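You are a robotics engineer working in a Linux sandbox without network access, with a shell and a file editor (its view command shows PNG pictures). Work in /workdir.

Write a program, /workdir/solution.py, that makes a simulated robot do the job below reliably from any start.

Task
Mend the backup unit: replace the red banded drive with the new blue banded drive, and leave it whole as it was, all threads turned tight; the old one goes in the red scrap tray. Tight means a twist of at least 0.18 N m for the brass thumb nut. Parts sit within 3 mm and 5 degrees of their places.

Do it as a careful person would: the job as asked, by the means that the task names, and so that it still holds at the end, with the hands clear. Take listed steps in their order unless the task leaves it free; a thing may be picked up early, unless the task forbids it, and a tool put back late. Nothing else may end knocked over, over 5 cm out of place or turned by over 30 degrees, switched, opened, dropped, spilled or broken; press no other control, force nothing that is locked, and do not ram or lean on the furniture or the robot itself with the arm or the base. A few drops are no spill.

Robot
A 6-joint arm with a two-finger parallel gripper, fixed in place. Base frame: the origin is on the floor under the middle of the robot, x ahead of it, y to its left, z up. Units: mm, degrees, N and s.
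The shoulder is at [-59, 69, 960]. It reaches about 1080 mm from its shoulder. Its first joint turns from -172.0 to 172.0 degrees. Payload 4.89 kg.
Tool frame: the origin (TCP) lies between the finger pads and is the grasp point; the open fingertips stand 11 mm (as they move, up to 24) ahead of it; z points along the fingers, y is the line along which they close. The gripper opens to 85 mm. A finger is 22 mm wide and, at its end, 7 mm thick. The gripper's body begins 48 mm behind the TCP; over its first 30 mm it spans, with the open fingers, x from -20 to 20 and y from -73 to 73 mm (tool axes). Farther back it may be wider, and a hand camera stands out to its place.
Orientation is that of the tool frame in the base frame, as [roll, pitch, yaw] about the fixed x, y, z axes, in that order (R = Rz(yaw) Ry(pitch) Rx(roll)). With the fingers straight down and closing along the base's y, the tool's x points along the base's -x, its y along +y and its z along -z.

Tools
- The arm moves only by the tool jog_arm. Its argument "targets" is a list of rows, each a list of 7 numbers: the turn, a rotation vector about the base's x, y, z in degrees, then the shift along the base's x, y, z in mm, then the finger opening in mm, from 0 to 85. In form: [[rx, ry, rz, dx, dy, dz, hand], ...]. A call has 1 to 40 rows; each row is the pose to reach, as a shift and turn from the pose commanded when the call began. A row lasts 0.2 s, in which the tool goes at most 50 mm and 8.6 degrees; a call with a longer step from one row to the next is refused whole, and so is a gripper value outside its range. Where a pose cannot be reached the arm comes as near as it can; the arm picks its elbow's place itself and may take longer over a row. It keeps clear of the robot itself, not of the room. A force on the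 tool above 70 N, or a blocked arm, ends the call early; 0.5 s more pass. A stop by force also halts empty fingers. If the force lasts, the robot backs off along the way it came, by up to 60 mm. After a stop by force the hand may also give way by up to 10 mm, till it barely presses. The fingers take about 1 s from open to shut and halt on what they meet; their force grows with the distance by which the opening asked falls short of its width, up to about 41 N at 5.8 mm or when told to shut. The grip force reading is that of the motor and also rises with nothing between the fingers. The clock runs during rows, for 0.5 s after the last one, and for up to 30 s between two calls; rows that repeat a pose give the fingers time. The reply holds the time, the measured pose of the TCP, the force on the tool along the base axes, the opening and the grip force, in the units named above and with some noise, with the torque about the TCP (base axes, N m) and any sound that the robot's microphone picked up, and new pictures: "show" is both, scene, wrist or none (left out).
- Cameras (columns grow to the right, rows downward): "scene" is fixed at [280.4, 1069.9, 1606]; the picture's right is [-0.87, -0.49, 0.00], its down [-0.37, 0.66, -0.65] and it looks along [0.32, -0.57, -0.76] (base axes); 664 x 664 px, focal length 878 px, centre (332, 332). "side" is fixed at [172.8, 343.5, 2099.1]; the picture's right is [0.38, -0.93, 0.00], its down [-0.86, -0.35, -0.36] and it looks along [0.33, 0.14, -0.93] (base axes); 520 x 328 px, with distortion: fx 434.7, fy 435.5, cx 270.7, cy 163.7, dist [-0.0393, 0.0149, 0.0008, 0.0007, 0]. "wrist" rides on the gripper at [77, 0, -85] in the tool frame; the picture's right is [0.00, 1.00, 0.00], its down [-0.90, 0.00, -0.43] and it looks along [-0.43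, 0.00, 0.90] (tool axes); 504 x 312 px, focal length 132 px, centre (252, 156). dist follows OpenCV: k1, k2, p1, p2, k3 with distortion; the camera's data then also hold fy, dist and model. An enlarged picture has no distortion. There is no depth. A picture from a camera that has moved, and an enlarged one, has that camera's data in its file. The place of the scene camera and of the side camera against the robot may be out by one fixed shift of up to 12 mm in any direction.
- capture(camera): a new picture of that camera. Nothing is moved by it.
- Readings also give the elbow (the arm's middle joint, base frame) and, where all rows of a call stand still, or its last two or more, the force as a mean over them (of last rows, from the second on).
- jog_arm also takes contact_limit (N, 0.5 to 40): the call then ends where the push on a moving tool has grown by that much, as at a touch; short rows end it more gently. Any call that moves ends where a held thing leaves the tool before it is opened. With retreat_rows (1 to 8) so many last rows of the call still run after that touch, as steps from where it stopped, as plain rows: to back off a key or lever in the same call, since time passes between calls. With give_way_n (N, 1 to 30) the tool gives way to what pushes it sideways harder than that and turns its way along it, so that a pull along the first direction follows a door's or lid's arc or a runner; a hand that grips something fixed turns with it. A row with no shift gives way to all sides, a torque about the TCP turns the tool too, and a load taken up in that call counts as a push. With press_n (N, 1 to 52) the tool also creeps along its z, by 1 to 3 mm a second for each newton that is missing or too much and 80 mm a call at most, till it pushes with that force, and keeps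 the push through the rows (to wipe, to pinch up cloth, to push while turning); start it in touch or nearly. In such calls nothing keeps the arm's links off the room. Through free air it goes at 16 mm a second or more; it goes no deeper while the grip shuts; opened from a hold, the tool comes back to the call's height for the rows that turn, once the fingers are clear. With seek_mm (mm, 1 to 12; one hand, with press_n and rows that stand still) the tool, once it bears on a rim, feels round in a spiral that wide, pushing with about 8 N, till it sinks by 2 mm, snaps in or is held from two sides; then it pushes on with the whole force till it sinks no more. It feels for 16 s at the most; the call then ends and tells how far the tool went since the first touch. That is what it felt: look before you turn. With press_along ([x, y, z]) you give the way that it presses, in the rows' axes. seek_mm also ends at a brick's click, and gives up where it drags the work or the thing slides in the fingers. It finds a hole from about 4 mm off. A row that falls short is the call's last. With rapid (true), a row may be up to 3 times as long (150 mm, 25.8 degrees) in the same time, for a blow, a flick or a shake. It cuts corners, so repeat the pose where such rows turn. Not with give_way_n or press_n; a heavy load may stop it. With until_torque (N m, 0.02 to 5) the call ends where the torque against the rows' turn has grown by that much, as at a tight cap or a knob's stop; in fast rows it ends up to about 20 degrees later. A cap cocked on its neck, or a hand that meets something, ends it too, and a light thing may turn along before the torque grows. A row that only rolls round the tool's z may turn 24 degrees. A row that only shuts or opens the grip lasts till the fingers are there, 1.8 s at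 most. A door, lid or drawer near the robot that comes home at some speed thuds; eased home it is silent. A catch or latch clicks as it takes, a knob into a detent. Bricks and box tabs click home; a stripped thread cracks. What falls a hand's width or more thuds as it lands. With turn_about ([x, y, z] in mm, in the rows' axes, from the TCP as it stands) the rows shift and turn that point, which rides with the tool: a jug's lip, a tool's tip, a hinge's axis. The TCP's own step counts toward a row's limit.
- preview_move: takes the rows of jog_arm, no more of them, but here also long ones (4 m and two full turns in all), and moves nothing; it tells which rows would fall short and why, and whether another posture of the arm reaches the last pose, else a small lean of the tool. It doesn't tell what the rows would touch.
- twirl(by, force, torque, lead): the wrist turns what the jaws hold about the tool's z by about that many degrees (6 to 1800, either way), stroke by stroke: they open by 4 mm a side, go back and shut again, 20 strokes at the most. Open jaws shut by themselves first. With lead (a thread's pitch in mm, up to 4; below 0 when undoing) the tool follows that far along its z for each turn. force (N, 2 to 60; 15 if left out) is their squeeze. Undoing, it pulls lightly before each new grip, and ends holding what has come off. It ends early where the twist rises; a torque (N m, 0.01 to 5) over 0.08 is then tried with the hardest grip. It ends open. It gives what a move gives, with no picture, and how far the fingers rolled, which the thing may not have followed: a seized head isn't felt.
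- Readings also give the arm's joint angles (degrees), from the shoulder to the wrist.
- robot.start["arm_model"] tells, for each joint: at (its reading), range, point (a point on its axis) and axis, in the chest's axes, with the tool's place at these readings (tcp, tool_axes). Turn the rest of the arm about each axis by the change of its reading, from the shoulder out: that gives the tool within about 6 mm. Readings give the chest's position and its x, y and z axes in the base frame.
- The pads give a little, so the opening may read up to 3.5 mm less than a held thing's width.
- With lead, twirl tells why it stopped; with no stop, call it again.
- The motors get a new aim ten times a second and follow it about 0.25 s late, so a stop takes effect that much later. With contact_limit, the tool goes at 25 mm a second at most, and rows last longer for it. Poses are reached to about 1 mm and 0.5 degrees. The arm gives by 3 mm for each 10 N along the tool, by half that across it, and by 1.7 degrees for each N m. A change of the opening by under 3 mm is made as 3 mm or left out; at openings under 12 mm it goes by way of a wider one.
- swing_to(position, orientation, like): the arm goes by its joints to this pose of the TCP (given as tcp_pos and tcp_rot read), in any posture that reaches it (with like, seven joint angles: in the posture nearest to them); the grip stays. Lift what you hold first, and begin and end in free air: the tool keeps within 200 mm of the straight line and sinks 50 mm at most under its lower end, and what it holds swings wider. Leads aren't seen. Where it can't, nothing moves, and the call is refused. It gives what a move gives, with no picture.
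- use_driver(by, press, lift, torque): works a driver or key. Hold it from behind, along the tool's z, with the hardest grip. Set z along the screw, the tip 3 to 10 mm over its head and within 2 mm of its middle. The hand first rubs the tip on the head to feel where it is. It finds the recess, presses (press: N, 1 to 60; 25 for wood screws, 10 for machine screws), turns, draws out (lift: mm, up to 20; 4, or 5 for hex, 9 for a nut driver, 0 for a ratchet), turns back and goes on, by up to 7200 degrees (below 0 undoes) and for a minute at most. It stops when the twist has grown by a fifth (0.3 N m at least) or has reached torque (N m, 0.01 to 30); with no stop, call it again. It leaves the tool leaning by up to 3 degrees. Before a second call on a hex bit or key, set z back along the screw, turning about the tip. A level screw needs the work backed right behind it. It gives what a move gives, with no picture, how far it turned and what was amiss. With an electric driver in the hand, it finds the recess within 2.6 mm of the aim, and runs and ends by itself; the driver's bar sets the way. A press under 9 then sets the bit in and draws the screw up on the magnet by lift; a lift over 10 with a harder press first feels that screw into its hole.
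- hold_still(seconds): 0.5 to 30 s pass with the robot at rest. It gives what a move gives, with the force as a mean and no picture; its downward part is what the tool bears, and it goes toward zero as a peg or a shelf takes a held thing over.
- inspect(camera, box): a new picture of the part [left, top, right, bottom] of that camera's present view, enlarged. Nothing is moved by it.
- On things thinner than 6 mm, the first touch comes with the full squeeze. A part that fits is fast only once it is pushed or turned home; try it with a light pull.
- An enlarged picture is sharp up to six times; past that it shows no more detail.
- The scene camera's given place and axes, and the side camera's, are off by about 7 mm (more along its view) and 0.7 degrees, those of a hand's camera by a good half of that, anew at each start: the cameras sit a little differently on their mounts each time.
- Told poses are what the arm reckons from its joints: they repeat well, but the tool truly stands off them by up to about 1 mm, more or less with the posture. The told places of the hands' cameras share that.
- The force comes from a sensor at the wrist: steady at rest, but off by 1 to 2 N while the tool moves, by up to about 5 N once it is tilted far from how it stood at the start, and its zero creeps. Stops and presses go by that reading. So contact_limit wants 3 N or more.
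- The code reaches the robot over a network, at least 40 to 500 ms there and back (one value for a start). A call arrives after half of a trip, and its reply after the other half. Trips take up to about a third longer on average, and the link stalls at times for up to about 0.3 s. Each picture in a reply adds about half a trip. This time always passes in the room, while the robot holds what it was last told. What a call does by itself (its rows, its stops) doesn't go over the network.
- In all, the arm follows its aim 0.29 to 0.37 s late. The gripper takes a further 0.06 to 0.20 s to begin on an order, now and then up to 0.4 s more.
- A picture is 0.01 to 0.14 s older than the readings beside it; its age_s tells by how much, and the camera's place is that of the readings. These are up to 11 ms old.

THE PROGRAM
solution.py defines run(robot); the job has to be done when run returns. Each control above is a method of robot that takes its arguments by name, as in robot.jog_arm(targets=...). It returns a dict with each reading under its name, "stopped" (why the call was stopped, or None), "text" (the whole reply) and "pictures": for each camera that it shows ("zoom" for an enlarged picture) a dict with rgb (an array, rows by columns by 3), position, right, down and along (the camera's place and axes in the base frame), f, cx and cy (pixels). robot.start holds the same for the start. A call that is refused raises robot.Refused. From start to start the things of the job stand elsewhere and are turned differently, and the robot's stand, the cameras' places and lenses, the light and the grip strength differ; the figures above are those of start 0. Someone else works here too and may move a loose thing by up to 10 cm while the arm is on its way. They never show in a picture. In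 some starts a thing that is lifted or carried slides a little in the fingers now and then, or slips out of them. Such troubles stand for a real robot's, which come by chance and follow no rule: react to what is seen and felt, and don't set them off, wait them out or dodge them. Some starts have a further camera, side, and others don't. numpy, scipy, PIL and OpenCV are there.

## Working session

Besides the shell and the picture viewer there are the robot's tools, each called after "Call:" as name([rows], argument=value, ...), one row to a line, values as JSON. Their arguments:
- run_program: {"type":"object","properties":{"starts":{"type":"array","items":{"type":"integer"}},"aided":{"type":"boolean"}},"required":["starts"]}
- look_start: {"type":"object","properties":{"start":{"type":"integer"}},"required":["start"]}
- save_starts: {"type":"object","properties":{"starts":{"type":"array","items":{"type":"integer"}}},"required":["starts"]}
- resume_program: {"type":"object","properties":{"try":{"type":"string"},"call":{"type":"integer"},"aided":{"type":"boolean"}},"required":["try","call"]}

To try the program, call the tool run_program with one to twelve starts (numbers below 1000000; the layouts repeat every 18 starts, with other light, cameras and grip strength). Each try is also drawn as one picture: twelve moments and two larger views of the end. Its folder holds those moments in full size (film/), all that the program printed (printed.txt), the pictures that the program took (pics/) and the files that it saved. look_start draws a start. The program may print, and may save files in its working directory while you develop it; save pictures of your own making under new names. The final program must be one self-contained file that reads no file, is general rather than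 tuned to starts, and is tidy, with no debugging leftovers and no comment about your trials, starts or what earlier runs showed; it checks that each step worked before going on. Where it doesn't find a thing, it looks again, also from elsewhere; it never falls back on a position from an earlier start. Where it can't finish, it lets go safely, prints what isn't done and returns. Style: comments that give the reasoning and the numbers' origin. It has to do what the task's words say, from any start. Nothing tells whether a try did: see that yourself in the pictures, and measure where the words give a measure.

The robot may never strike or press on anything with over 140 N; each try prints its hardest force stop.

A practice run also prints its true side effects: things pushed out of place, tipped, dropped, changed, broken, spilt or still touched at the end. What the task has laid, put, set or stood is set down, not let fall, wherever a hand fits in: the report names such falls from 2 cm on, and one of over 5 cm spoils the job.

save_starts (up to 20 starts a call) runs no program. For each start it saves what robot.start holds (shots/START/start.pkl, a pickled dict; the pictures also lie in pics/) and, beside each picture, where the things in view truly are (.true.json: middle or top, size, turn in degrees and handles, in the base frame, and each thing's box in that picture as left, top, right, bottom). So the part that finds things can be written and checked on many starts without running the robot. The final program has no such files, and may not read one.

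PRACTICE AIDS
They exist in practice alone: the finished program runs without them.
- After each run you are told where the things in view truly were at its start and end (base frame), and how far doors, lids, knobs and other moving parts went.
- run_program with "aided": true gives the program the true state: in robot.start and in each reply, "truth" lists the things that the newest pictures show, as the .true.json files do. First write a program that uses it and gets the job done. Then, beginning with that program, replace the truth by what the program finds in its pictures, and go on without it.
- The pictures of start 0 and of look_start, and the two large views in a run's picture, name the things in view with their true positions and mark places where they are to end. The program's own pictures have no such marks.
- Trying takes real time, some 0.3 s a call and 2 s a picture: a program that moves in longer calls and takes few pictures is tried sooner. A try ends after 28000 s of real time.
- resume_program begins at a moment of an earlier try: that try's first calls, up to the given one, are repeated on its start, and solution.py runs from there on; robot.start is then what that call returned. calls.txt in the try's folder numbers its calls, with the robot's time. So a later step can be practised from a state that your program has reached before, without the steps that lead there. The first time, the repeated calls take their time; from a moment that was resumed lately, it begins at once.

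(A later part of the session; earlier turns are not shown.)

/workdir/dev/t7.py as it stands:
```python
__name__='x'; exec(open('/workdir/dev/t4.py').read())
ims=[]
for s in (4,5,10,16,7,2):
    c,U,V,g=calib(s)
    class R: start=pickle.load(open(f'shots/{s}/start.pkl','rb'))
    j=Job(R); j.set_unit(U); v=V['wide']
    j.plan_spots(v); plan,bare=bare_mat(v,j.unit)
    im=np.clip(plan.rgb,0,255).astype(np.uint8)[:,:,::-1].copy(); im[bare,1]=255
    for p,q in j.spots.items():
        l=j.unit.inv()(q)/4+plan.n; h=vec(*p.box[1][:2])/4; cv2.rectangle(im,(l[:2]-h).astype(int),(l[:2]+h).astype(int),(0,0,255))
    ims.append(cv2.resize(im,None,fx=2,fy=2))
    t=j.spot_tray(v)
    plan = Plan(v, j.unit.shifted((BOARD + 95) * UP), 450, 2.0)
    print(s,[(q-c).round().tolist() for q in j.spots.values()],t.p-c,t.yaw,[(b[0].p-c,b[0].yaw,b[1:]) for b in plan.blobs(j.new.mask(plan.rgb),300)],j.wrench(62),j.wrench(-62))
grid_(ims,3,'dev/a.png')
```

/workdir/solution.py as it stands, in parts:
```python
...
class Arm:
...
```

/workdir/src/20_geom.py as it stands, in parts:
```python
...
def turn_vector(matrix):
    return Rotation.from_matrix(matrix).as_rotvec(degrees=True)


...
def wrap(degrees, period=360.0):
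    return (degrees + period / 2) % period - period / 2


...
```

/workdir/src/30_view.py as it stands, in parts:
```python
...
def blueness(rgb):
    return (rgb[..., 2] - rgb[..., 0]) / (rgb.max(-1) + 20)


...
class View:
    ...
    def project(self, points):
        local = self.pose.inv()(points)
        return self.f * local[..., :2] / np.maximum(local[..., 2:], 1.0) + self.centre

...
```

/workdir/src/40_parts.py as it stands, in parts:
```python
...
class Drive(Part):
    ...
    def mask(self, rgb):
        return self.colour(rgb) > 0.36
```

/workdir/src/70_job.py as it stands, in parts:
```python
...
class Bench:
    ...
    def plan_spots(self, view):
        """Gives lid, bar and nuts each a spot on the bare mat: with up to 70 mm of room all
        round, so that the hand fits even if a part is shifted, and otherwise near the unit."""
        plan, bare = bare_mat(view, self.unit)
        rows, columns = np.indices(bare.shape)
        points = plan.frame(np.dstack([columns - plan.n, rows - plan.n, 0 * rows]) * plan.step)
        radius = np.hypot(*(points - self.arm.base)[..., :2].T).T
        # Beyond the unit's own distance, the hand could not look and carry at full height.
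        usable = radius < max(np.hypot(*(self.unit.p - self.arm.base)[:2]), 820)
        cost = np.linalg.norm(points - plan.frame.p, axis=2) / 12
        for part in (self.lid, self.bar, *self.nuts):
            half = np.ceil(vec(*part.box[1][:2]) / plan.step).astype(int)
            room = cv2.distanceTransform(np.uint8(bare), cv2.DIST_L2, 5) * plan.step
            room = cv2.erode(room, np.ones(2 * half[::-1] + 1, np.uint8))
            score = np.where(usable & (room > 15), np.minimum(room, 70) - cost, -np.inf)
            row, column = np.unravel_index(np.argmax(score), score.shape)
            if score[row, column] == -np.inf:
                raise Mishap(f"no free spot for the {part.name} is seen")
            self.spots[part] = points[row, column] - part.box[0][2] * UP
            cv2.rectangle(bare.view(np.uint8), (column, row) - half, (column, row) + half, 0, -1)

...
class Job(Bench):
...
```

View /workdir/dev/a.png

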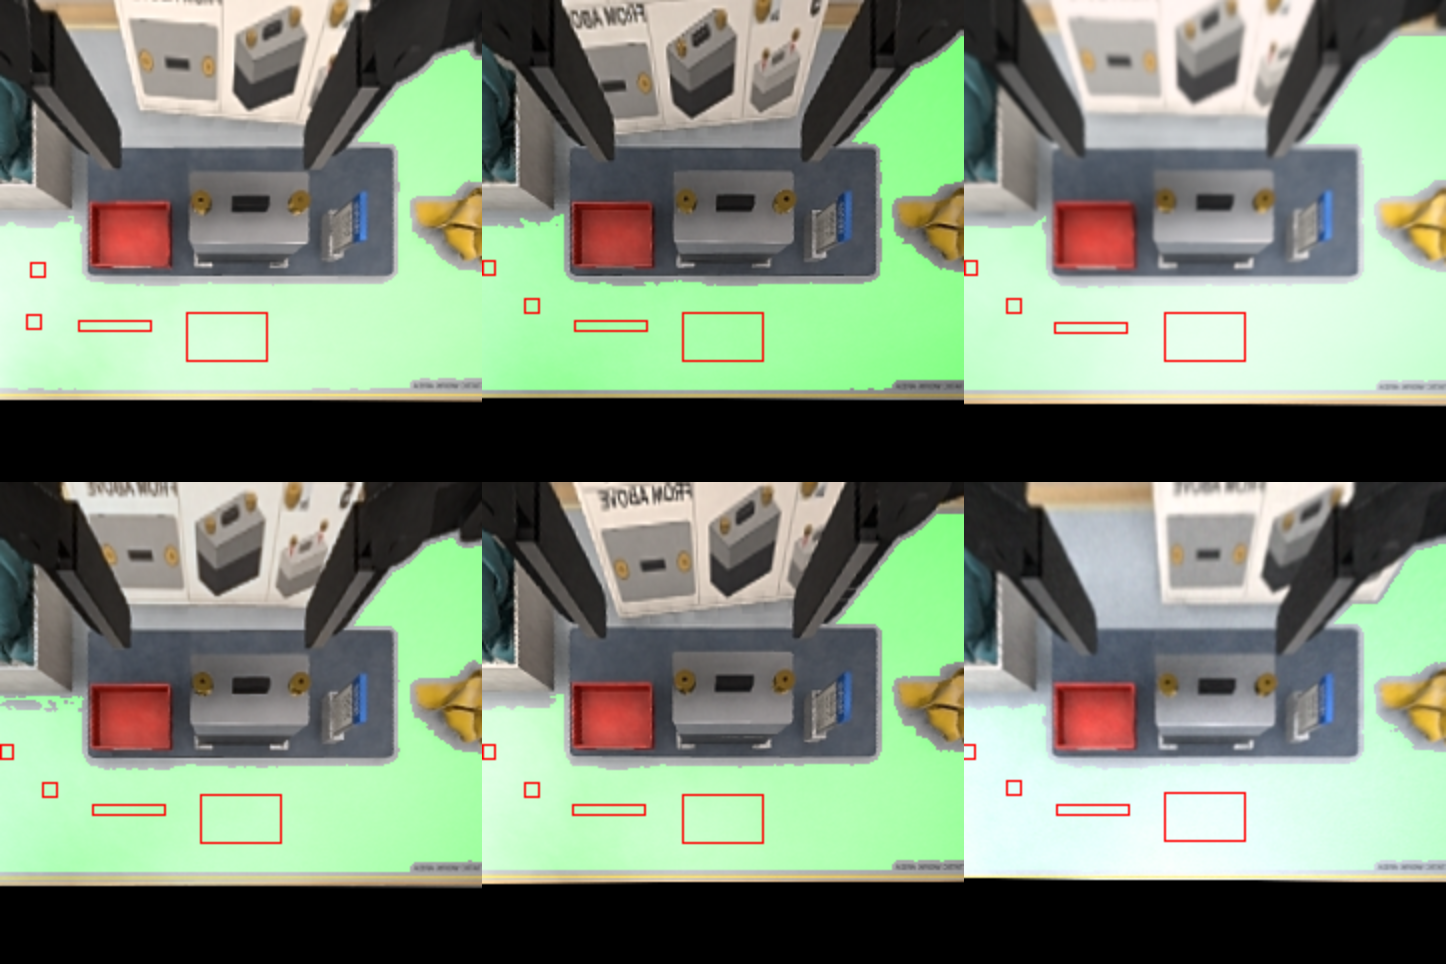

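```bash
cd /workdir; python3 - <<'EOF'
s=open('/workdir/src/70_job.py').read()
s=s.replace("with up to 70 mm of room all","with up to 60 mm of room all")
s=s.replace('''        radius = np.hypot(*(points - self.arm.base)[..., :2].T).T
        # Beyond the unit's own distance, the hand could not look and carry at full height.
        usable = radius < max(np.hypot(*(self.unit.p - self.arm.base)[:2]), 820)
        cost = np.linalg.norm(points - plan.frame.p, axis=2) / 12
        for part in (self.lid, self.bar, *self.nuts):''','''        # The upright hand reaches about 70 mm past the arm's span; 30 of them are kept in store.
        usable = np.linalg.norm((points - self.arm.base)[..., :2], axis=2) < self.arm.span + 40
        cost = np.linalg.norm(points - plan.frame.p, axis=2) / 8
        for part in (*self.nuts, self.lid, self.bar):''')
s=s.replace("np.minimum(room, 70) - cost","np.minimum(room, 60) - cost")
s=s.replace("cv2.distanceTransform(np.uint8(bare), cv2.DIST_L2, 5) * plan.step","cv2.distanceTransform(np.pad(np.uint8(bare), 1), cv2.DIST_L2, 5)[1:-1, 1:-1] * plan.step")
open('/workdir/src/70_job.py','w').write(s)
s=open('/workdir/src/30_view.py').read()
s=s.replace("return (rgb[..., 2] - rgb[..., 0]) / (rgb.max(-1) + 20)","return (rgb[..., 2] - np.maximum(rgb[..., 0], 2 * rgb[..., 1] - rgb[..., 2])) / (rgb.max(-1) + 20)")
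open('/workdir/src/30_view.py','w').write(s)
s=open('/workdir/src/40_parts.py').read()
s=s.replace("self.colour(rgb) > 0.36","self.colour(rgb) > 0.33")
open('/workdir/src/40_parts.py','w').write(s)
EOF
python3 dev/t7.py | cut -c1-250
cat > dev/wrap.py <<'EOF'


# ======== development logging (not part of the final file)
import traceback, pickle, time as _time
_LOG = open('log.txt', 'w')
def log(*a): print(*a, file=_LOG, flush=True)
np.set_printoptions(precision=1, suppress=True, linewidth=200)
_S = dict(n=0, job=None, truth={}, fit=0, calls=0)
def _ps(p):
    if p is None: return 'None'
    return '%s rv%s' % (p.p, turn_vector(p.R))
def _rel(p):
    j = _S['job']
    if p is None: return 'None'
    return '%s yaw %.1f tilt %.1f' % (p.p, p.yaw, p.tilt)
def _draw(view, shape, pose, name):
    img = np.clip(view.rgb, 0, 255).astype(np.uint8)[:, :, ::-1].copy()
    for g in shape(pose.inv()(view.pose.p)):
        for u in view.project(pose(g[0])):
            if 0 <= u[0] < img.shape[1] - 1 and 0 <= u[1] < img.shape[0] - 1: img[int(round(u[1])), int(round(u[0]))] = (0, 255, 0)
    cv2.imwrite(name, img, [cv2.IMWRITE_JPEG_QUALITY, 90])
_note = Arm.note
def note(self, reply):
    r = _note(self, reply)
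    if reply.get('pictures'):
        _S['truth'] = [t for t in reply.get('truth', []) if 'centre' in t]
    if not reply.get('pictures') or _S['calls'] == 0:
        log('  #%d t%.1f' % (_S['calls'], reply['t']), self.pose.p, reply['tcp_rot'], 'F', self.force, 'Mz %.2f' % self.torque[2], 'w', self.width, 'gf', reply['grip_force'], (reply['stopped'] or '')[:60], reply.get('heard') or '')
    _S['calls'] += 1
    return r
Arm.note = note
def _truth(key):
    return ' | '.join('%s y%s t%s' % (t['centre'], t['yaw'], t['tilt']) for t in _S['truth'] if key.split()[0] in t['name'])
def _wrapfit(fn, tag):
    def f(views, shape, guess, *a, **k):
        t0 = _time.process_time()
        pose, share = fn(views, shape, guess, *a, **k)
        _S['fit'] += 1
        part = shape if isinstance(shape, Part) else None
        sh = part.shape if part else shape
        d = guess.inv() * pose
        log('    %s%d share %.2f moved %s -> %s  (%.1fs)' % (tag, _S['fit'], share, _ps(d), _rel(pose), _time.process_time() - t0))
        for i, v in enumerate(views): _draw(v, sh, pose, 'f%03d_%d.jpg' % (_S['fit'], i))
        pickle.dump(([(v.rgb.clip(0, 255).astype(np.uint8), v.pose.p, v.pose.R, v.f, v.centre) for v in views], guess.p, guess.R, pose.p, pose.R, share, _S['truth']), open('f%03d.pkl' % _S['fit'], 'wb'))
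        return pose, share
    return f
search_shape = _wrapfit(search_shape, 'fit')
identify = _wrapfit(identify, 'ident')
def _wrapm(cls, name, after=None):
    fn = getattr(cls, name)
    def f(self, *a, **k):
        part = next((x for x in a if isinstance(x, Part)), None)
        log('>', name, part.name if part else '', [x for x in a if isinstance(x, (int, float, tuple))])
        try: r = fn(self, *a, **k)
        except (Mishap, Unfinished) as e:
            if not getattr(e, 'logged', 0): log('!!', type(e).__name__, e); e.logged = 1
            raise
        if after: log('   <', name, after(self, part, r))
        return r
    setattr(cls, name, f)
_wrapm(Eyes, 'in_hand', lambda s, p, r: '%s held %s TRUE %s' % (r, _ps(p.held), _truth(p.name)))
_wrapm(Eyes, 'confirm', lambda s, p, r: '%s TRUE %s' % (_rel(r), _truth(p.name)))
_wrapm(Eyes, 'calibrate', lambda s, p, r: '%s miss %.2f mount %s' % (_rel(r[0]), r[1], _ps(s.told.inv() * s.mount)))
for _n in DEV_METHODS.split():
    if hasattr(Job, _n): _wrapm(Job, _n, (lambda s, p, r: r) if _n in ('touch_down',) else (lambda s, p, r: '%s TRUE %s' % (r, _truth(p.name))) if _n == 'examine' else None)
_init = Job.__init__
def __init(self, robot):
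    _S['job'] = self; _init(self, robot)
Job.__init__ = __init
_run = run
def run(robot):
    try: (DEV_RUN or _run)(robot)
    except Exception:
        log(traceback.format_exc()); print(traceback.format_exc()[-600:])
    log('END')
EOF
cat > dev/build.sh <<'EOF'
#!/bin/bash
# build.sh [final | extra.py]
cd /workdir
cat src/*.py > solution.py
if [ "$1" != final ]; then
  echo -e '\n\nDEV_RUN = None\nDEV_METHODS = "survey take search examine lift bring touch_down release seat park unscrew remove remove_nut find_old_drive find_tray scrap_old_drive fit_new_drive refit refit_nut tighten free_hand right_up turn_over"' >> solution.py
  [ -n "$1" ] && cat "$1" >> solution.py
  cat dev/wrap.py >> solution.py
fi
python3 -m py_compile solution.py && wc -l solution.py
EOF
chmod +x dev/build.sh; dev/build.sh; python3 -m pyflakes solution.py 2>/dev/null | head
```

```text
4 [[-160.0, 2.0, 760.0], [-165.0, -90.0, 760.0], [-194.0, -242.0, 788.0], [-236.0, 23.0, 750.0]] [  -0.94 -206.63  776.16] 89.03672031697262 [(array([  1.76, 169.19, 845.16]), np.float64(179.40866069732908), (76.0, 22.0, 1272.0))] (-20, np.float64(-1
5 [[-164.0, 1.0, 760.0], [-161.0, -91.0, 760.0], [-192.0, 153.0, 788.0], [-161.0, -239.0, 750.0]] [   1.35 -206.2   775.93] -90.54931930252425 [(array([  0.45, 169.28, 844.93]), np.float64(179.7780739956662), (76.0, 22.0, 1268.0))] (0, np.float64(-29
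10 [[-164.0, 1.0, 760.0], [-164.0, -91.0, 760.0], [-191.0, 153.0, 788.0], [-165.0, -239.0, 750.0]] [  -1.75 -206.12  776.13] -90.4893758112647 [(array([  0.5 , 170.85, 845.13]), np.float64(179.63257218754705), (78.0, 22.0, 1412.0))] (0, np.float64(-2
16 [[-164.0, 0.0, 760.0], [-160.0, -92.0, 760.0], [-196.0, -244.0, 788.0], [-232.0, 128.0, 750.0]] [   0.71 -205.95  776.2 ] -90.18097403993231 [(array([ -0.94, 169.2 , 845.2 ]), np.float64(179.9642047069146), (78.0, 22.0, 1312.0))] (-20, np.float64(
7 [[-160.0, -8.0, 761.0], [-160.0, 84.0, 761.0], [-192.0, -156.0, 789.0], [-236.0, 44.0, 751.0]] [   3.06 -205.45  776.82] 90.09991742485819 [(array([  0.2 , 171.54, 845.82]), np.float64(-179.79021660289706), (78.0, 22.0, 1296.0))] (0, np.float64(-29
2 [[-160.0, 1.0, 759.0], [-160.0, 93.0, 759.0], [-192.0, -147.0, 787.0], [-236.0, 53.0, 749.0]] [   1.53 -205.59  775.49] -90.41473123803102 [(array([  0.98, 171.48, 844.49]), np.float64(179.9577549195529), (78.0, 22.0, 1492.0))] (0, np.float64(-296.
1424 solution.py
```

```bash
cd /workdir && ls && ls src dev && cat src/00_head.py src/10_sizes.py src/20_geom.py src/30_view.py
```

```text
__pycache__
dev
pics
runs
shots
solution.py
src
start0
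dev:
30_view_old.py
a.png
b.png
base.py
build.sh
ex1.py
ex2.py
ex3.py
ex4.py
lib.py
m0.png
m1.png
mont.py
ms.png
obs.pkl
reach.py
t1.py
t2.py
t3.py
t4.py
t5.py
t6.py
t7.py
wrap.py

src:
00_head.py
10_sizes.py
20_geom.py
30_view.py
40_parts.py
50_arm.py
60_eyes.py
70_job.py
"""Replaces the faulty drive of the backup unit.

Order of work: undo both thumb nuts, lift off the lid and the clamp bar, lay the red banded
drive in the scrap tray, push the blue banded one home, put bar, lid and nuts back, tighten.

The hand camera is calibrated on the two nuts. Every part is looked at just before it is
gripped, looked at again between the fingers before it is set down, and lowered by touch.
Units are mm, degrees, N and N m.
"""
import itertools

import cv2
import numpy as np
from scipy.ndimage import gaussian_filter1d
from scipy.optimize import least_squares
from scipy.spatial.transform import Rotation


class Mishap(Exception):
    """A step went wrong in a way that another attempt may mend."""


class Unfinished(Exception):
    """The job cannot go on."""


# ---------------------------------------------------------------- the unit's measures
# Measured on the work with the hand camera and by touch. The unit's frame has its origin
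# midway between the tops of the tight nuts, x along the unit and z up.

STUD = 62.0          # from the middle to either stud
STUD_TIP = -8.0
LID_TOP = -20.0      # the lid's plate; its handle reaches up to 0
BAR_TOP = -23.0
DRIVE_TOP = -33.0
BASE_TOP = -68.0     # the face with the slots
BOARD = -143.0       # the board that unit, tray and spare drive stand on
MAT = -153.0
SLOTS = (-32.0, 0.0, 32.0)
PITCH = 1.0          # M6, right-handed
THREAD = 6.4         # how high a nut's top stands where its thread begins
TIGHT = 0.32         # 0.18 is asked; the torque reading wavers by 0.03


# ---------------------------------------------------------------- geometry

UP = np.array([0.0, 0.0, 1.0])


def vec(*values):
    return np.array(values, float)


def normed(v):
    return v / np.linalg.norm(v)


def turn(rotvec):
    """Rotation matrix of a rotation vector in degrees."""
    return Rotation.from_rotvec(np.array(rotvec, float), degrees=True).as_matrix()


def turn_vector(matrix):
    return Rotation.from_matrix(matrix).as_rotvec(degrees=True)


def heading(v):
    return np.degrees(np.arctan2(v[1], v[0]))


def bearing(degrees):
    return vec(np.cos(np.radians(degrees)), np.sin(np.radians(degrees)), 0)


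def wrap(degrees, period=360.0):
    return (degrees + period / 2) % period - period / 2


class Pose:
    """A frame: origin p and axes R (columns). a * b chains frames, a(points) maps points."""

    def __init__(self, p=(0, 0, 0), R=np.eye(3)):
        self.p, self.R = np.array(p, float), np.array(R, float)

    def __call__(self, points):
        return np.asarray(points, float) @ self.R.T + self.p

    def __mul__(self, other):
        return Pose(self(other.p), self.R @ other.R)

    def inv(self):
        return Pose(-self.R.T @ self.p, self.R.T)

    def shifted(self, d):
        return Pose(self.p + d, self.R)

    def nudged(self, x):
        """Shifted by x[:3] and turned by x[3:], both in its own axes."""
        return self * Pose(x[:3], turn(x[3:]))

    @property
    def yaw(self):
        return heading(self.R[:, 0])

    @property
    def tilt(self):
        return np.degrees(np.arccos(np.clip(self.R[2, 2], -1, 1)))


def level(p, yaw=0.0):
    return Pose(p, turn(yaw * UP))


def hand(side, lean=0.0):
    """Tool axes with the fingers down and the camera (tool x) towards the heading `side`.
    A positive lean tips the fingers that way too, which puts the camera on top."""
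    return turn(side * UP) @ turn([0, -lean, 0]) @ np.diag([1.0, -1.0, -1.0])


def corners(low, high):
    return np.array(list(itertools.product(*zip(low, high))), float)


def grid(*axes):
    return np.array(list(itertools.product(*axes)), float)


# ---------------------------------------------------------------- pictures

def yellowness(rgb):
    return (np.minimum(rgb[..., 0], rgb[..., 1]) - rgb[..., 2]) / (rgb.max(-1) + 20)


def blueness(rgb):
    return (rgb[..., 2] - np.maximum(rgb[..., 0], 2 * rgb[..., 1] - rgb[..., 2])) / (rgb.max(-1) + 20)


def redness(rgb):
    return (rgb[..., 0] - rgb[..., 1:].max(-1)) / (rgb.max(-1) + 20)


def darkness(rgb):
    return -0.5 * np.log(rgb.mean(-1) + 20)


def white_balance(rgb):
    """Gains that take the colour cast out: most of a wide picture is grey."""
    log = np.log(rgb[(rgb.min(-1) > 50) & (rgb.max(-1) < 245)] + 1.0)
    return np.exp(-np.median(log - log.mean(1, keepdims=True), axis=0))


def told_camera(picture):
    axes = np.array([picture["right"], picture["down"], picture["along"]]).T
    return Pose(picture["position"], Rotation.from_matrix(axes).as_matrix())


class View:
    """A picture with its pinhole camera."""

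    def __init__(self, picture, pose, gains):
        self.pose, self.f = pose, picture["f"]
        # cx and cy count from the picture's corner, array indices from a pixel's middle.
        self.centre = vec(picture["cx"] - 0.5, picture["cy"] - 0.5)
        self.rgb = (picture["rgb"] * gains).astype(np.float32)
        self.size = np.array(self.rgb.shape[1::-1])

    def project(self, points):
        local = self.pose.inv()(points)
        return self.f * local[..., :2] / np.maximum(local[..., 2:], 1.0) + self.centre

    def ray(self, pixel):
        return normed(self.pose.R @ np.append((pixel - self.centre) / self.f, 1.0))

    def inside(self, pixels, margin=0):
        return np.all((pixels >= margin) & (pixels <= self.size - 1 - margin), axis=-1)

    def colours(self, pixels):
        """Colours at an array of pixels; black outside the picture."""
        grid = np.float32(pixels).reshape(-1, pixels.shape[-2], 2)
        found = cv2.remap(self.rgb, grid[..., 0], grid[..., 1], cv2.INTER_LINEAR)
        return found.reshape(pixels.shape[:-1] + (3,))

    def scale(self, point):
        """Pixels per mm at a point."""
        return self.f / max(self.pose.inv()(point)[2], 1.0)

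    def patches(self, mask, least=12):
        """Patches of a mask: pixel area, middle, and the two ends of the longest axis."""
        mask = cv2.morphologyEx(np.uint8(mask), cv2.MORPH_CLOSE, np.ones((3, 3)))
        mask = cv2.morphologyEx(mask, cv2.MORPH_OPEN, np.ones((2, 2)))
        found = []
        for outline in cv2.findContours(mask, cv2.RETR_LIST, cv2.CHAIN_APPROX_NONE)[0]:
            area = cv2.contourArea(outline, oriented=True)
            if -area >= least:  # holes run the other way round
                middle, (a, b), angle = cv2.minAreaRect(outline)
                half = bearing(angle + 90 * (a < b))[:2] * max(a, b) / 2
                found.append((len(outline) / 2 - area, vec(*middle), middle + np.outer([-1, 1], half)))
        return found


class Plan:
    """A view redrawn to scale on the x-y plane of a frame, `half` mm to each side."""

    def __init__(self, view, frame, half, step):
        self.frame, self.step = frame, step
        self.n = int(half / step)
        ticks = np.arange(-self.n, self.n + 1) * step
        x, y = np.meshgrid(ticks, ticks)
        pixels = view.project(frame(np.dstack([x, y, 0 * x])))
        self.seen = view.inside(pixels)
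        self.rgb = view.colours(pixels)

    def point(self, column, row):
        return self.frame([(column - self.n) * self.step, (row - self.n) * self.step, 0])

    def blobs(self, mask, least):
        """Patches of the mask over `least` mm2, largest first: (frame with x along the
        patch, length, width, area) of the tightest rectangle round each."""
        mask = cv2.morphologyEx(np.uint8(mask & self.seen), cv2.MORPH_OPEN, np.ones((2, 2)))
        found = []
        for outline in cv2.findContours(mask, cv2.RETR_EXTERNAL, cv2.CHAIN_APPROX_NONE)[0]:
            area = (cv2.contourArea(outline) + len(outline) / 2) * self.step ** 2
            if area >= least:
                (column, row), (a, b), angle = cv2.minAreaRect(outline)
                axes = self.frame.R @ turn((angle + 90 * (a < b)) * UP)
                found.append((Pose(self.point(column - 0.5, row - 0.5), axes),
                              (max(a, b) + 1) * self.step, (min(a, b) + 1) * self.step, area))
        return sorted(found, key=lambda blob: -blob[3])


# ---------------------------------------------------------------- fitting shapes to edges
# A shape is a function of the eye's place in the shape's own frame. It returns its visible
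# edges as groups (points, tangents, outward directions, feature); the feature is a colour
# measure that falls when the edge is crossed outwards, or None for any change of colour.

def circle(centre, radius, feature, count=48):
    angle = np.linspace(0, 2 * np.pi, count, endpoint=False)
    out = np.stack([np.cos(angle), np.sin(angle), 0 * angle], 1)
    return vec(*centre) + radius * out, np.cross(UP, out), out, feature


def box_outline(eye, low, high, feature, spacing=2.0, trim=1.5):
    """The silhouette of a box: the edges between a face that is seen and one that is not."""
    bounds, groups = (vec(*low), vec(*high)), []
    for along in range(3):
        i, j = (along + 1) % 3, (along + 2) % 3
        for si, sj in ((0, 0), (0, 1), (1, 0), (1, 1)):
            out = np.zeros(3)
            out[i], out[j] = 2 * si - 1, 2 * sj - 1
            if ((eye[i] - bounds[si][i]) * out[i] > 0) == ((eye[j] - bounds[sj][j]) * out[j] > 0):
                continue
            run = np.arange(low[along] + trim, high[along] - trim + 0.01, spacing)
            points = np.zeros((len(run), 3))
            points[:, along], points[:, i], points[:, j] = run, bounds[si][i], bounds[sj][j]
            groups.append((points, np.tile(np.eye(3)[along], (len(run), 1)),
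                           np.tile(out, (len(run), 1)), feature))
    return groups


def find_edges(view, shape, pose, reach):
    """Searches across each edge of the shape, `reach` mm to either side. Returns the
    shape's points, the pixels found for them, the normals there, and the number sought."""
    found, sought = [], 0
    for points, tangents, outward, feature in shape(pose.inv()(view.pose.p)):
        at = view.project(pose(points))
        along = view.project(pose(points + 0.1 * tangents)) - at
        along /= np.linalg.norm(along, axis=1, keepdims=True) + 1e-9
        normal = along[:, ::-1] * [1, -1]
        normal *= np.sign(np.sum(normal * (view.project(pose(points + 0.1 * outward)) - at), 1))[:, None]
        span = max(2.5, reach * view.scale(pose(points.mean(0))))
        usable = view.inside(at, 4)
        if not usable.any():
            continue
        points, at, along, normal = points[usable], at[usable], along[usable], normal[usable]
        sought += len(at)
        offsets = np.arange(-np.ceil(span) - 2, np.ceil(span) + 2.1, 0.5)
        line = at[:, None] + offsets[:, None] * normal[:, None]
        profile = sum(view.colours(line + k * along[:, None]) for k in (-1, 0, 1)) / 3
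        profile = gaussian_filter1d(profile, 1.5, axis=1)
        if feature is None:
            log = np.log(profile + 20)
            slope = 0.4 * np.linalg.norm(log[:, 4:] - log[:, :-4], axis=2)
        else:
            slope = feature(profile[:, :-4]) - feature(profile[:, 4:])
        offsets = offsets[2:-2]
        slope = slope * view.inside(line[:, 2:-2], 3)
        # Of two edges the one nearer to where it was expected is preferred.
        best = np.argmax((slope * np.exp(-0.5 * (offsets / span) ** 2))[:, 1:-1], 1) + 1
        left, peak, right = (slope[np.arange(len(at)), best + k] for k in (-1, 0, 1))
        offset = offsets[best] + 0.5 * np.clip(
            0.5 * (right - left) / np.maximum(2 * peak - left - right, 1e-6), -1, 1)
        good = peak > 0.03  # the grain makes steps of about 0.01
        found.append((points[good], (at + offset[:, None] * normal)[good], normal[good]))
    if not found:
        return np.zeros((0, 3)), np.zeros((0, 2)), np.zeros((0, 2)), 0
    return (*(np.concatenate(part) for part in zip(*found)), sought)


def fit_shape(views, shape, guess, spread, reaches=(2.0, 1.0, 0.6)):
    """The pose near `guess` that lays the shape on the edges of the views, and the share of
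    its edge points that then lie on an edge. `spread` tells how far the guess may be off
    (3 shifts in mm, 3 turns in degrees, in the shape's axes); 0 keeps that part fixed."""
    spread = vec(*spread)
    x, share = np.zeros(6), 0.0
    for reach in reaches:
        edges = [find_edges(view, shape, guess.nudged(x * spread), reach) for view in views]
        if sum(len(edge[0]) for edge in edges) < 12:
            return guess, 0.0

        def misses(x):
            pose = guess.nudged(x * spread)
            return np.concatenate([np.sum((view.project(pose(points)) - pixels) * normals, 1)
                                   for view, (points, pixels, normals, _) in zip(views, edges)])

        for width in np.maximum(0.8, reach * views[0].scale(guess.p) * vec(0.6, 0.3, 0.15, 0.15)):
            miss = misses(x)
            slopes = np.stack([(misses(x + 1e-3 * e) - miss) / 1e-3 for e in np.eye(6)], 1)
            # Cauchy weights. Neighbouring points err alike, so each counts only as a
            # measurement good to 2 pixels against the guess.
            weights = 0.25 / (1 + (miss / width) ** 2)
            x = x - np.linalg.solve(slopes.T * weights @ slopes + np.eye(6),
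                                    slopes.T @ (weights * miss) + x)
        share = np.sum(np.abs(misses(x)) < 1.5) / sum(edge[3] for edge in edges)
    return guess.nudged(x * spread), share


def scan_shape(views, shape, guess, nudges, slack):
    """Scores many nudges of a guess at once, by how much the colour changes within `slack`
    mm across the shape's edges. Returns the nudged poses' scores, 0 to 1."""
    R = guess.R @ Rotation.from_rotvec(nudges[:, 3:], degrees=True).as_matrix()
    p = guess(nudges[:, :3])[:, None]
    total, count = np.zeros(len(nudges)), 0
    for view in views:
        step = max(1.5, slack * view.scale(guess.p))
        for points, _, outward, feature in shape(guess.inv()(view.pose.p)):
            points, outward = points[::2], outward[::2]
            at = view.project(p + points @ R.transpose(0, 2, 1))
            normal = view.project(p + (points + 0.1 * outward) @ R.transpose(0, 2, 1)) - at
            normal *= step / (np.linalg.norm(normal, axis=2, keepdims=True) + 1e-9)
            inner, outer = view.colours(at - normal), view.colours(at + normal)
            if feature is None:
                change = 0.4 * np.linalg.norm(np.log((inner + 20) / (outer + 20)), axis=2)
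            else:
                change = feature(inner) - feature(outer)
            total += np.sum(np.tanh(change / 0.1) * view.inside(at, step + 1), axis=1)
            count += len(points)
    return total / max(count, 1)


def search_shape(views, shape, guess, nudges, spread, slack=1.2):
    """Fits the shape from the guess and from its three most promising nudges."""
    scores = scan_shape(views, shape, guess, nudges, slack)
    seeds = [np.zeros(6)]
    for _ in range(3):
        seeds.append(nudges[np.argmax(scores)])
        scores[np.abs(nudges - seeds[-1]).max(1) < 4] = -1
    fits = [fit_shape(views, shape, guess.nudged(seed), spread) for seed in seeds]
    return max(fits, key=lambda fit: fit[1])
```

```bash
cd /workdir && cat src/40_parts.py src/50_arm.py
```

```text
# ---------------------------------------------------------------- the parts
# Each part's frame has its origin in the middle of its top face and z up; the fingers
# close along its y.

def bore_shape(eye):
    return [circle((0, 0, 0), 3.25, None, 48)]


def nut_shape(eye):
    return [circle((0, 0, 0), 3.25, None, 32), circle((0, 0, 0), 12.05, None, 64)]


def lid_shape(eye):
    return ([circle((x, 0, 0), 4.0, None, 32) for x in (-STUD, STUD)]
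            + box_outline(eye, (-23, -7, 0), (23, 7, 20), darkness)
            + box_outline(eye, (-80, -48, -48), (80, 48, 0), None, spacing=8, trim=10))


def bar_shape(eye):
    return ([circle((x, 0, 0), 3.8, None, 32) for x in (-STUD, STUD)]
            + box_outline(eye, (-72, -9, -10), (72, 9, 0), yellowness, spacing=3))


def band_shape(colour):
    return lambda eye: box_outline(eye, (-5, -35, -12), (5, 35, 0), colour, spacing=1.5)


def drive_shape(colour):
    return lambda eye: (band_shape(colour)(eye)
                        + box_outline(eye, (-5, -35, -100), (5, 35, 0), None, spacing=3))


def tray_shape(eye):
    return box_outline(eye, (-72, -58, -26), (72, 58, 0), redness, spacing=4, trim=6)


def fingertips(width):
    """How far the fingertips stand ahead of the TCP: they swing on 57 mm links, from 24 mm
    when shut to 11 mm when open."""
    return np.sqrt(57 ** 2 - max(width / 2 - 6.5, 0) ** 2) - 33


class Part:
    """A loose part: its measures, its last known pose and its pose in the tool frame."""

    pose = held = None
    sides = (0, 180)     # where the camera may stand when the fingers close along y
    spread = (3, 3, 1, 0, 0, 3)            # how far it may be off where it should stand
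    play = (3, 0.5, 5, 0.5, 5, 0.5)        # and between the fingers
    agree_held = 0.35
    pull = 10

    def grasp(self, side, lean):
        """The tool's pose in the part's frame. The lowest corner of the 22 mm wide fingers
        reaches down to `grip_to`, and the pads bear 8 mm behind the tips."""
        R = hand(side, lean)
        pads = (self.grip_to - 8 * R[2, 2] + 11 * abs(R[2, 0])) * UP
        return Pose(pads - (fingertips(self.width) - 8) * R[:, 2], R)

    def corners(self, pose):
        return pose(corners(*self.box))


class Nut(Part):
    name, box = "thumb nut", ((-13, -13, -20), (13, 13, 0))
    width, opening, grip_to, free_at = 26, 44, -17, 16
    sides = range(0, 360, 30)
    spread, play, agree_held = (3, 3, 0.3, 0, 0, 0), (0.3, 0.5, 5, 0.5, 3, 0), 0.7
    shape, agree = staticmethod(nut_shape), 0.7
    mark, mark_length, mark_axis = vec(0, 0, -7), 29, None
    turns = [(0, 0, 0)] + [tilt * bearing(way) for tilt in (20, 45) for way in range(0, 360, 30)]

    @staticmethod
    def mask(rgb):
        return (yellowness(rgb) > 0.22) & (redness(rgb) < 0.35)


class Lid(Part):
    name, box = "lid", ((-80, -48, -48), (80, 48, 20))
    width, opening, grip_to, free_at = 14, 40, 1.5, 66
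    shape, agree = staticmethod(lid_shape), 0.45
    mark, mark_length, mark_axis = vec(0, 0, 12), 48, 0
    turns = grid((-10, 0, 10), (-10, 0, 10), range(-12, 13, 3))

    @staticmethod
    def mask(rgb):
        return rgb.max(-1) < 62


class Bar(Part):
    name, box = "clamp bar", ((-72, -9, -10), (72, 9, 0))
    width, opening, grip_to, free_at = 18, 38, -8.5, 31
    shape, agree = staticmethod(bar_shape), 0.6
    mark, mark_length, mark_axis = vec(0, 0, -4), 144, 0
    turns = grid((0,), range(-30, 31, 5), range(-4, 5, 2))
    mask = staticmethod(Nut.mask)


class Drive(Part):
    box, pull = ((-5, -35, -100), (5, 35, 0)), 22
    width, opening, grip_to, agree = 70, 85, -28, 0.4
    mark, mark_length, mark_axis = vec(0, 0, -4), 70, 1
    turns = grid((0,), range(-15, 16, 3), (-4, 0, 4))

    def __init__(self, name, colour, free_at):
        self.name, self.colour, self.free_at = name, colour, free_at
        self.shape = drive_shape(colour)

    def mask(self, rgb):
        return self.colour(rgb) > 0.33


# ---------------------------------------------------------------- the arm

def line(start, goal, step, twist=None):
    """Poses from start to goal, at most `step` mm and 8 degrees apart. `twist` picks the
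    way round for the turn about the tool's own axis."""
    axis = np.cross(start.R[:, 2], goal.R[:, 2])
    angle = np.degrees(np.arctan2(np.linalg.norm(axis), start.R[:, 2] @ goal.R[:, 2]))
    swing = axis * angle / max(np.linalg.norm(axis), 1e-9)
    roll = heading(((turn(swing) @ start.R).T @ goal.R)[:, 0])
    if twist is not None:
        roll = twist + wrap(roll - twist)
    count = int(max(np.linalg.norm(goal.p - start.p) / step, np.hypot(angle, roll) / 8)) + 1
    return [Pose(start.p + k * (goal.p - start.p), turn(k * swing) @ start.R @ turn(k * roll * UP))
            for k in np.arange(1, count + 1) / count]


class Arm:
    """Moves the tool, and keeps the newest readings."""

    def __init__(self, robot):
        self.robot, self.load, self.opening = robot, None, 85.0
        self.note(robot.start)
        model = robot.start["arm_model"]
        points, axes, tcp = vec(*model["point"]), vec(*model["axis"]), vec(*model["tcp"])
        self.base = points[0] + robot.start["chest position"]
        self.offset = (tcp - points[0]) @ axes[1]      # of the wrist, beside the arm's plane
        self.link = (points[5] - tcp) @ axes[5]        # between the wrist's joints
        self.wrist = (tcp - points[5]) @ axes[6]       # from the wrist to the TCP
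        bones = np.cross(points[[3, 4]] - points[[1, 3]], axes[1])
        # In its last few mm the straight elbow makes the arm slow and inexact.
        self.span = np.linalg.norm(bones, axis=1).sum() - 7

    def note(self, reply):
        rotation = Rotation.from_euler("xyz", reply["tcp_rot"], degrees=True)
        self.pose = Pose(reply["tcp_pos"], rotation.as_matrix())
        self.force = vec(*reply.get("mean force", reply["ft_force"]))
        self.torque = vec(*reply["ft_torque"])
        self.width, self.heard = reply["grip_width"], str(reply.get("heard"))
        return reply

    def posture(self, pose):
        """How far upper arm and forearm must stretch for a pose, and the last joint's angle."""
        wrist = pose([0, 0, -self.wrist]) - self.base
        aside = np.arcsin(min(self.offset / np.hypot(*wrist[:2]), 1))
        across = bearing(heading(wrist) - np.degrees(aside) + 90)
        link = normed(np.cross(pose.R[:, 2], across))
        return (np.linalg.norm(wrist - self.offset * across - self.link * link),
                -heading(pose.R.T @ -link))

    def reaches(self, pose):
        stretch, roll = self.posture(pose)
        return stretch <= self.span and abs(roll) <= 168

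    def within_reach(self, pose):
        """The pose, drawn towards the robot as far as needed."""
        inward = bearing(heading(self.base - pose.p))
        while self.posture(pose)[0] > self.span and (self.base - pose.p) @ inward > 300:
            pose = pose.shifted(2 * inward)
        return pose

    def follow(self, path, origin=None, **options):
        """Runs through the poses, a row each; False if a stop ended it. The rows count from
        `origin`, where the arm was last sent, or else from where it is."""
        origin = origin or self.pose
        for first in range(0, len(path), 40):
            rows, spin = [], np.zeros(3)
            for pose in path[first:first + 40]:
                before, spin = spin, turn_vector(pose.R @ origin.R.T)
                if spin @ before < -90 ** 2:  # go on past half a turn
                    spin *= 1 - 360 / np.linalg.norm(spin)
                rows.append([float(v) for v in (*spin, *(pose.p - origin.p), self.opening)])
            reply = self.note(self.robot.jog_arm(targets=rows, **options))
            # The pads give by up to 3.5 mm.
            if self.load and self.width < self.load.width - 4:
                part, self.load = self.load, None
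                raise Mishap(f"the {part.name} slipped out of the fingers")
            if reply["stopped"]:
                return False
            origin = pose
        return True

    def go(self, goal):
        """A move through free air; slower with a part in the fingers."""
        twist = self.posture(goal)[1] - self.posture(self.pose)[1]
        path = [self.within_reach(pose) for pose in line(self.pose, goal, 28 if self.load else 42, twist)]
        if not self.follow(path + path[-1:]):
            raise Mishap("the arm met something on its way")

    def settle(self, goal):
        """Each move ends up to 1 mm off, so the goal is sought up to three times."""
        for _ in range(3):
            self.go(goal)
            miss = self.pose.inv() * goal
            if np.hypot(*(self.pose.p - goal.p)[:2]) < 0.35 and np.abs(turn_vector(miss.R)).max() < 0.3:
                return

    def feel(self, goal, limit, step=5.0):
        """Moves until the force has changed by `limit`; True if the goal was reached."""
        return self.follow(line(self.pose, goal, step), contact_limit=limit)

    def grip(self, opening):
        self.opening = opening
        if opening:
            self.load = None
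        self.follow([self.pose])

    def rise_to(self, height):
        if self.pose.p[2] < height - 2:
            self.go(self.pose.shifted((height - self.pose.p[2]) * UP))

    def travel(self, goal, height):
        """To the goal by way of a safe TCP height."""
        self.rise_to(height)
        self.go(goal.shifted(max(height - goal.p[2], 0) * UP))
        if goal.p[2] < height:
            self.go(goal)


def hand_points(opening):
    """Points all over fingers, links, body and camera, in the tool frame."""
    tip, half = fingertips(opening), opening / 2
    outline = vec((11, half, tip), (11, half + 7, tip), (11, half + 14, tip - 38),
                  (18, min(half + 45, 73), -42), (20, 73, -78), (38, 38, -100), (45, 45, -240))
    edge = np.concatenate([np.linspace(a, b, 5) for a, b in zip(outline, outline[1:])])
    hand_ = np.concatenate([edge * (x, y, 1) for x in (-1, 0, 1) for y in (-1, 1)])
    body = grid((-20, 20), (-30, 0, 30), (-48,))
    return np.concatenate([hand_, body, grid((55, 77, 100), (-24, 0, 24), (-72, -95))])


def distance_to_box(points, pose, box):
    local = pose.inv()(points)
    beyond = np.maximum(vec(*box[0]) - local, local - vec(*box[1]))
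    return (np.linalg.norm(np.maximum(beyond, 0), axis=1) + np.minimum(beyond.max(1), 0)).min()
```

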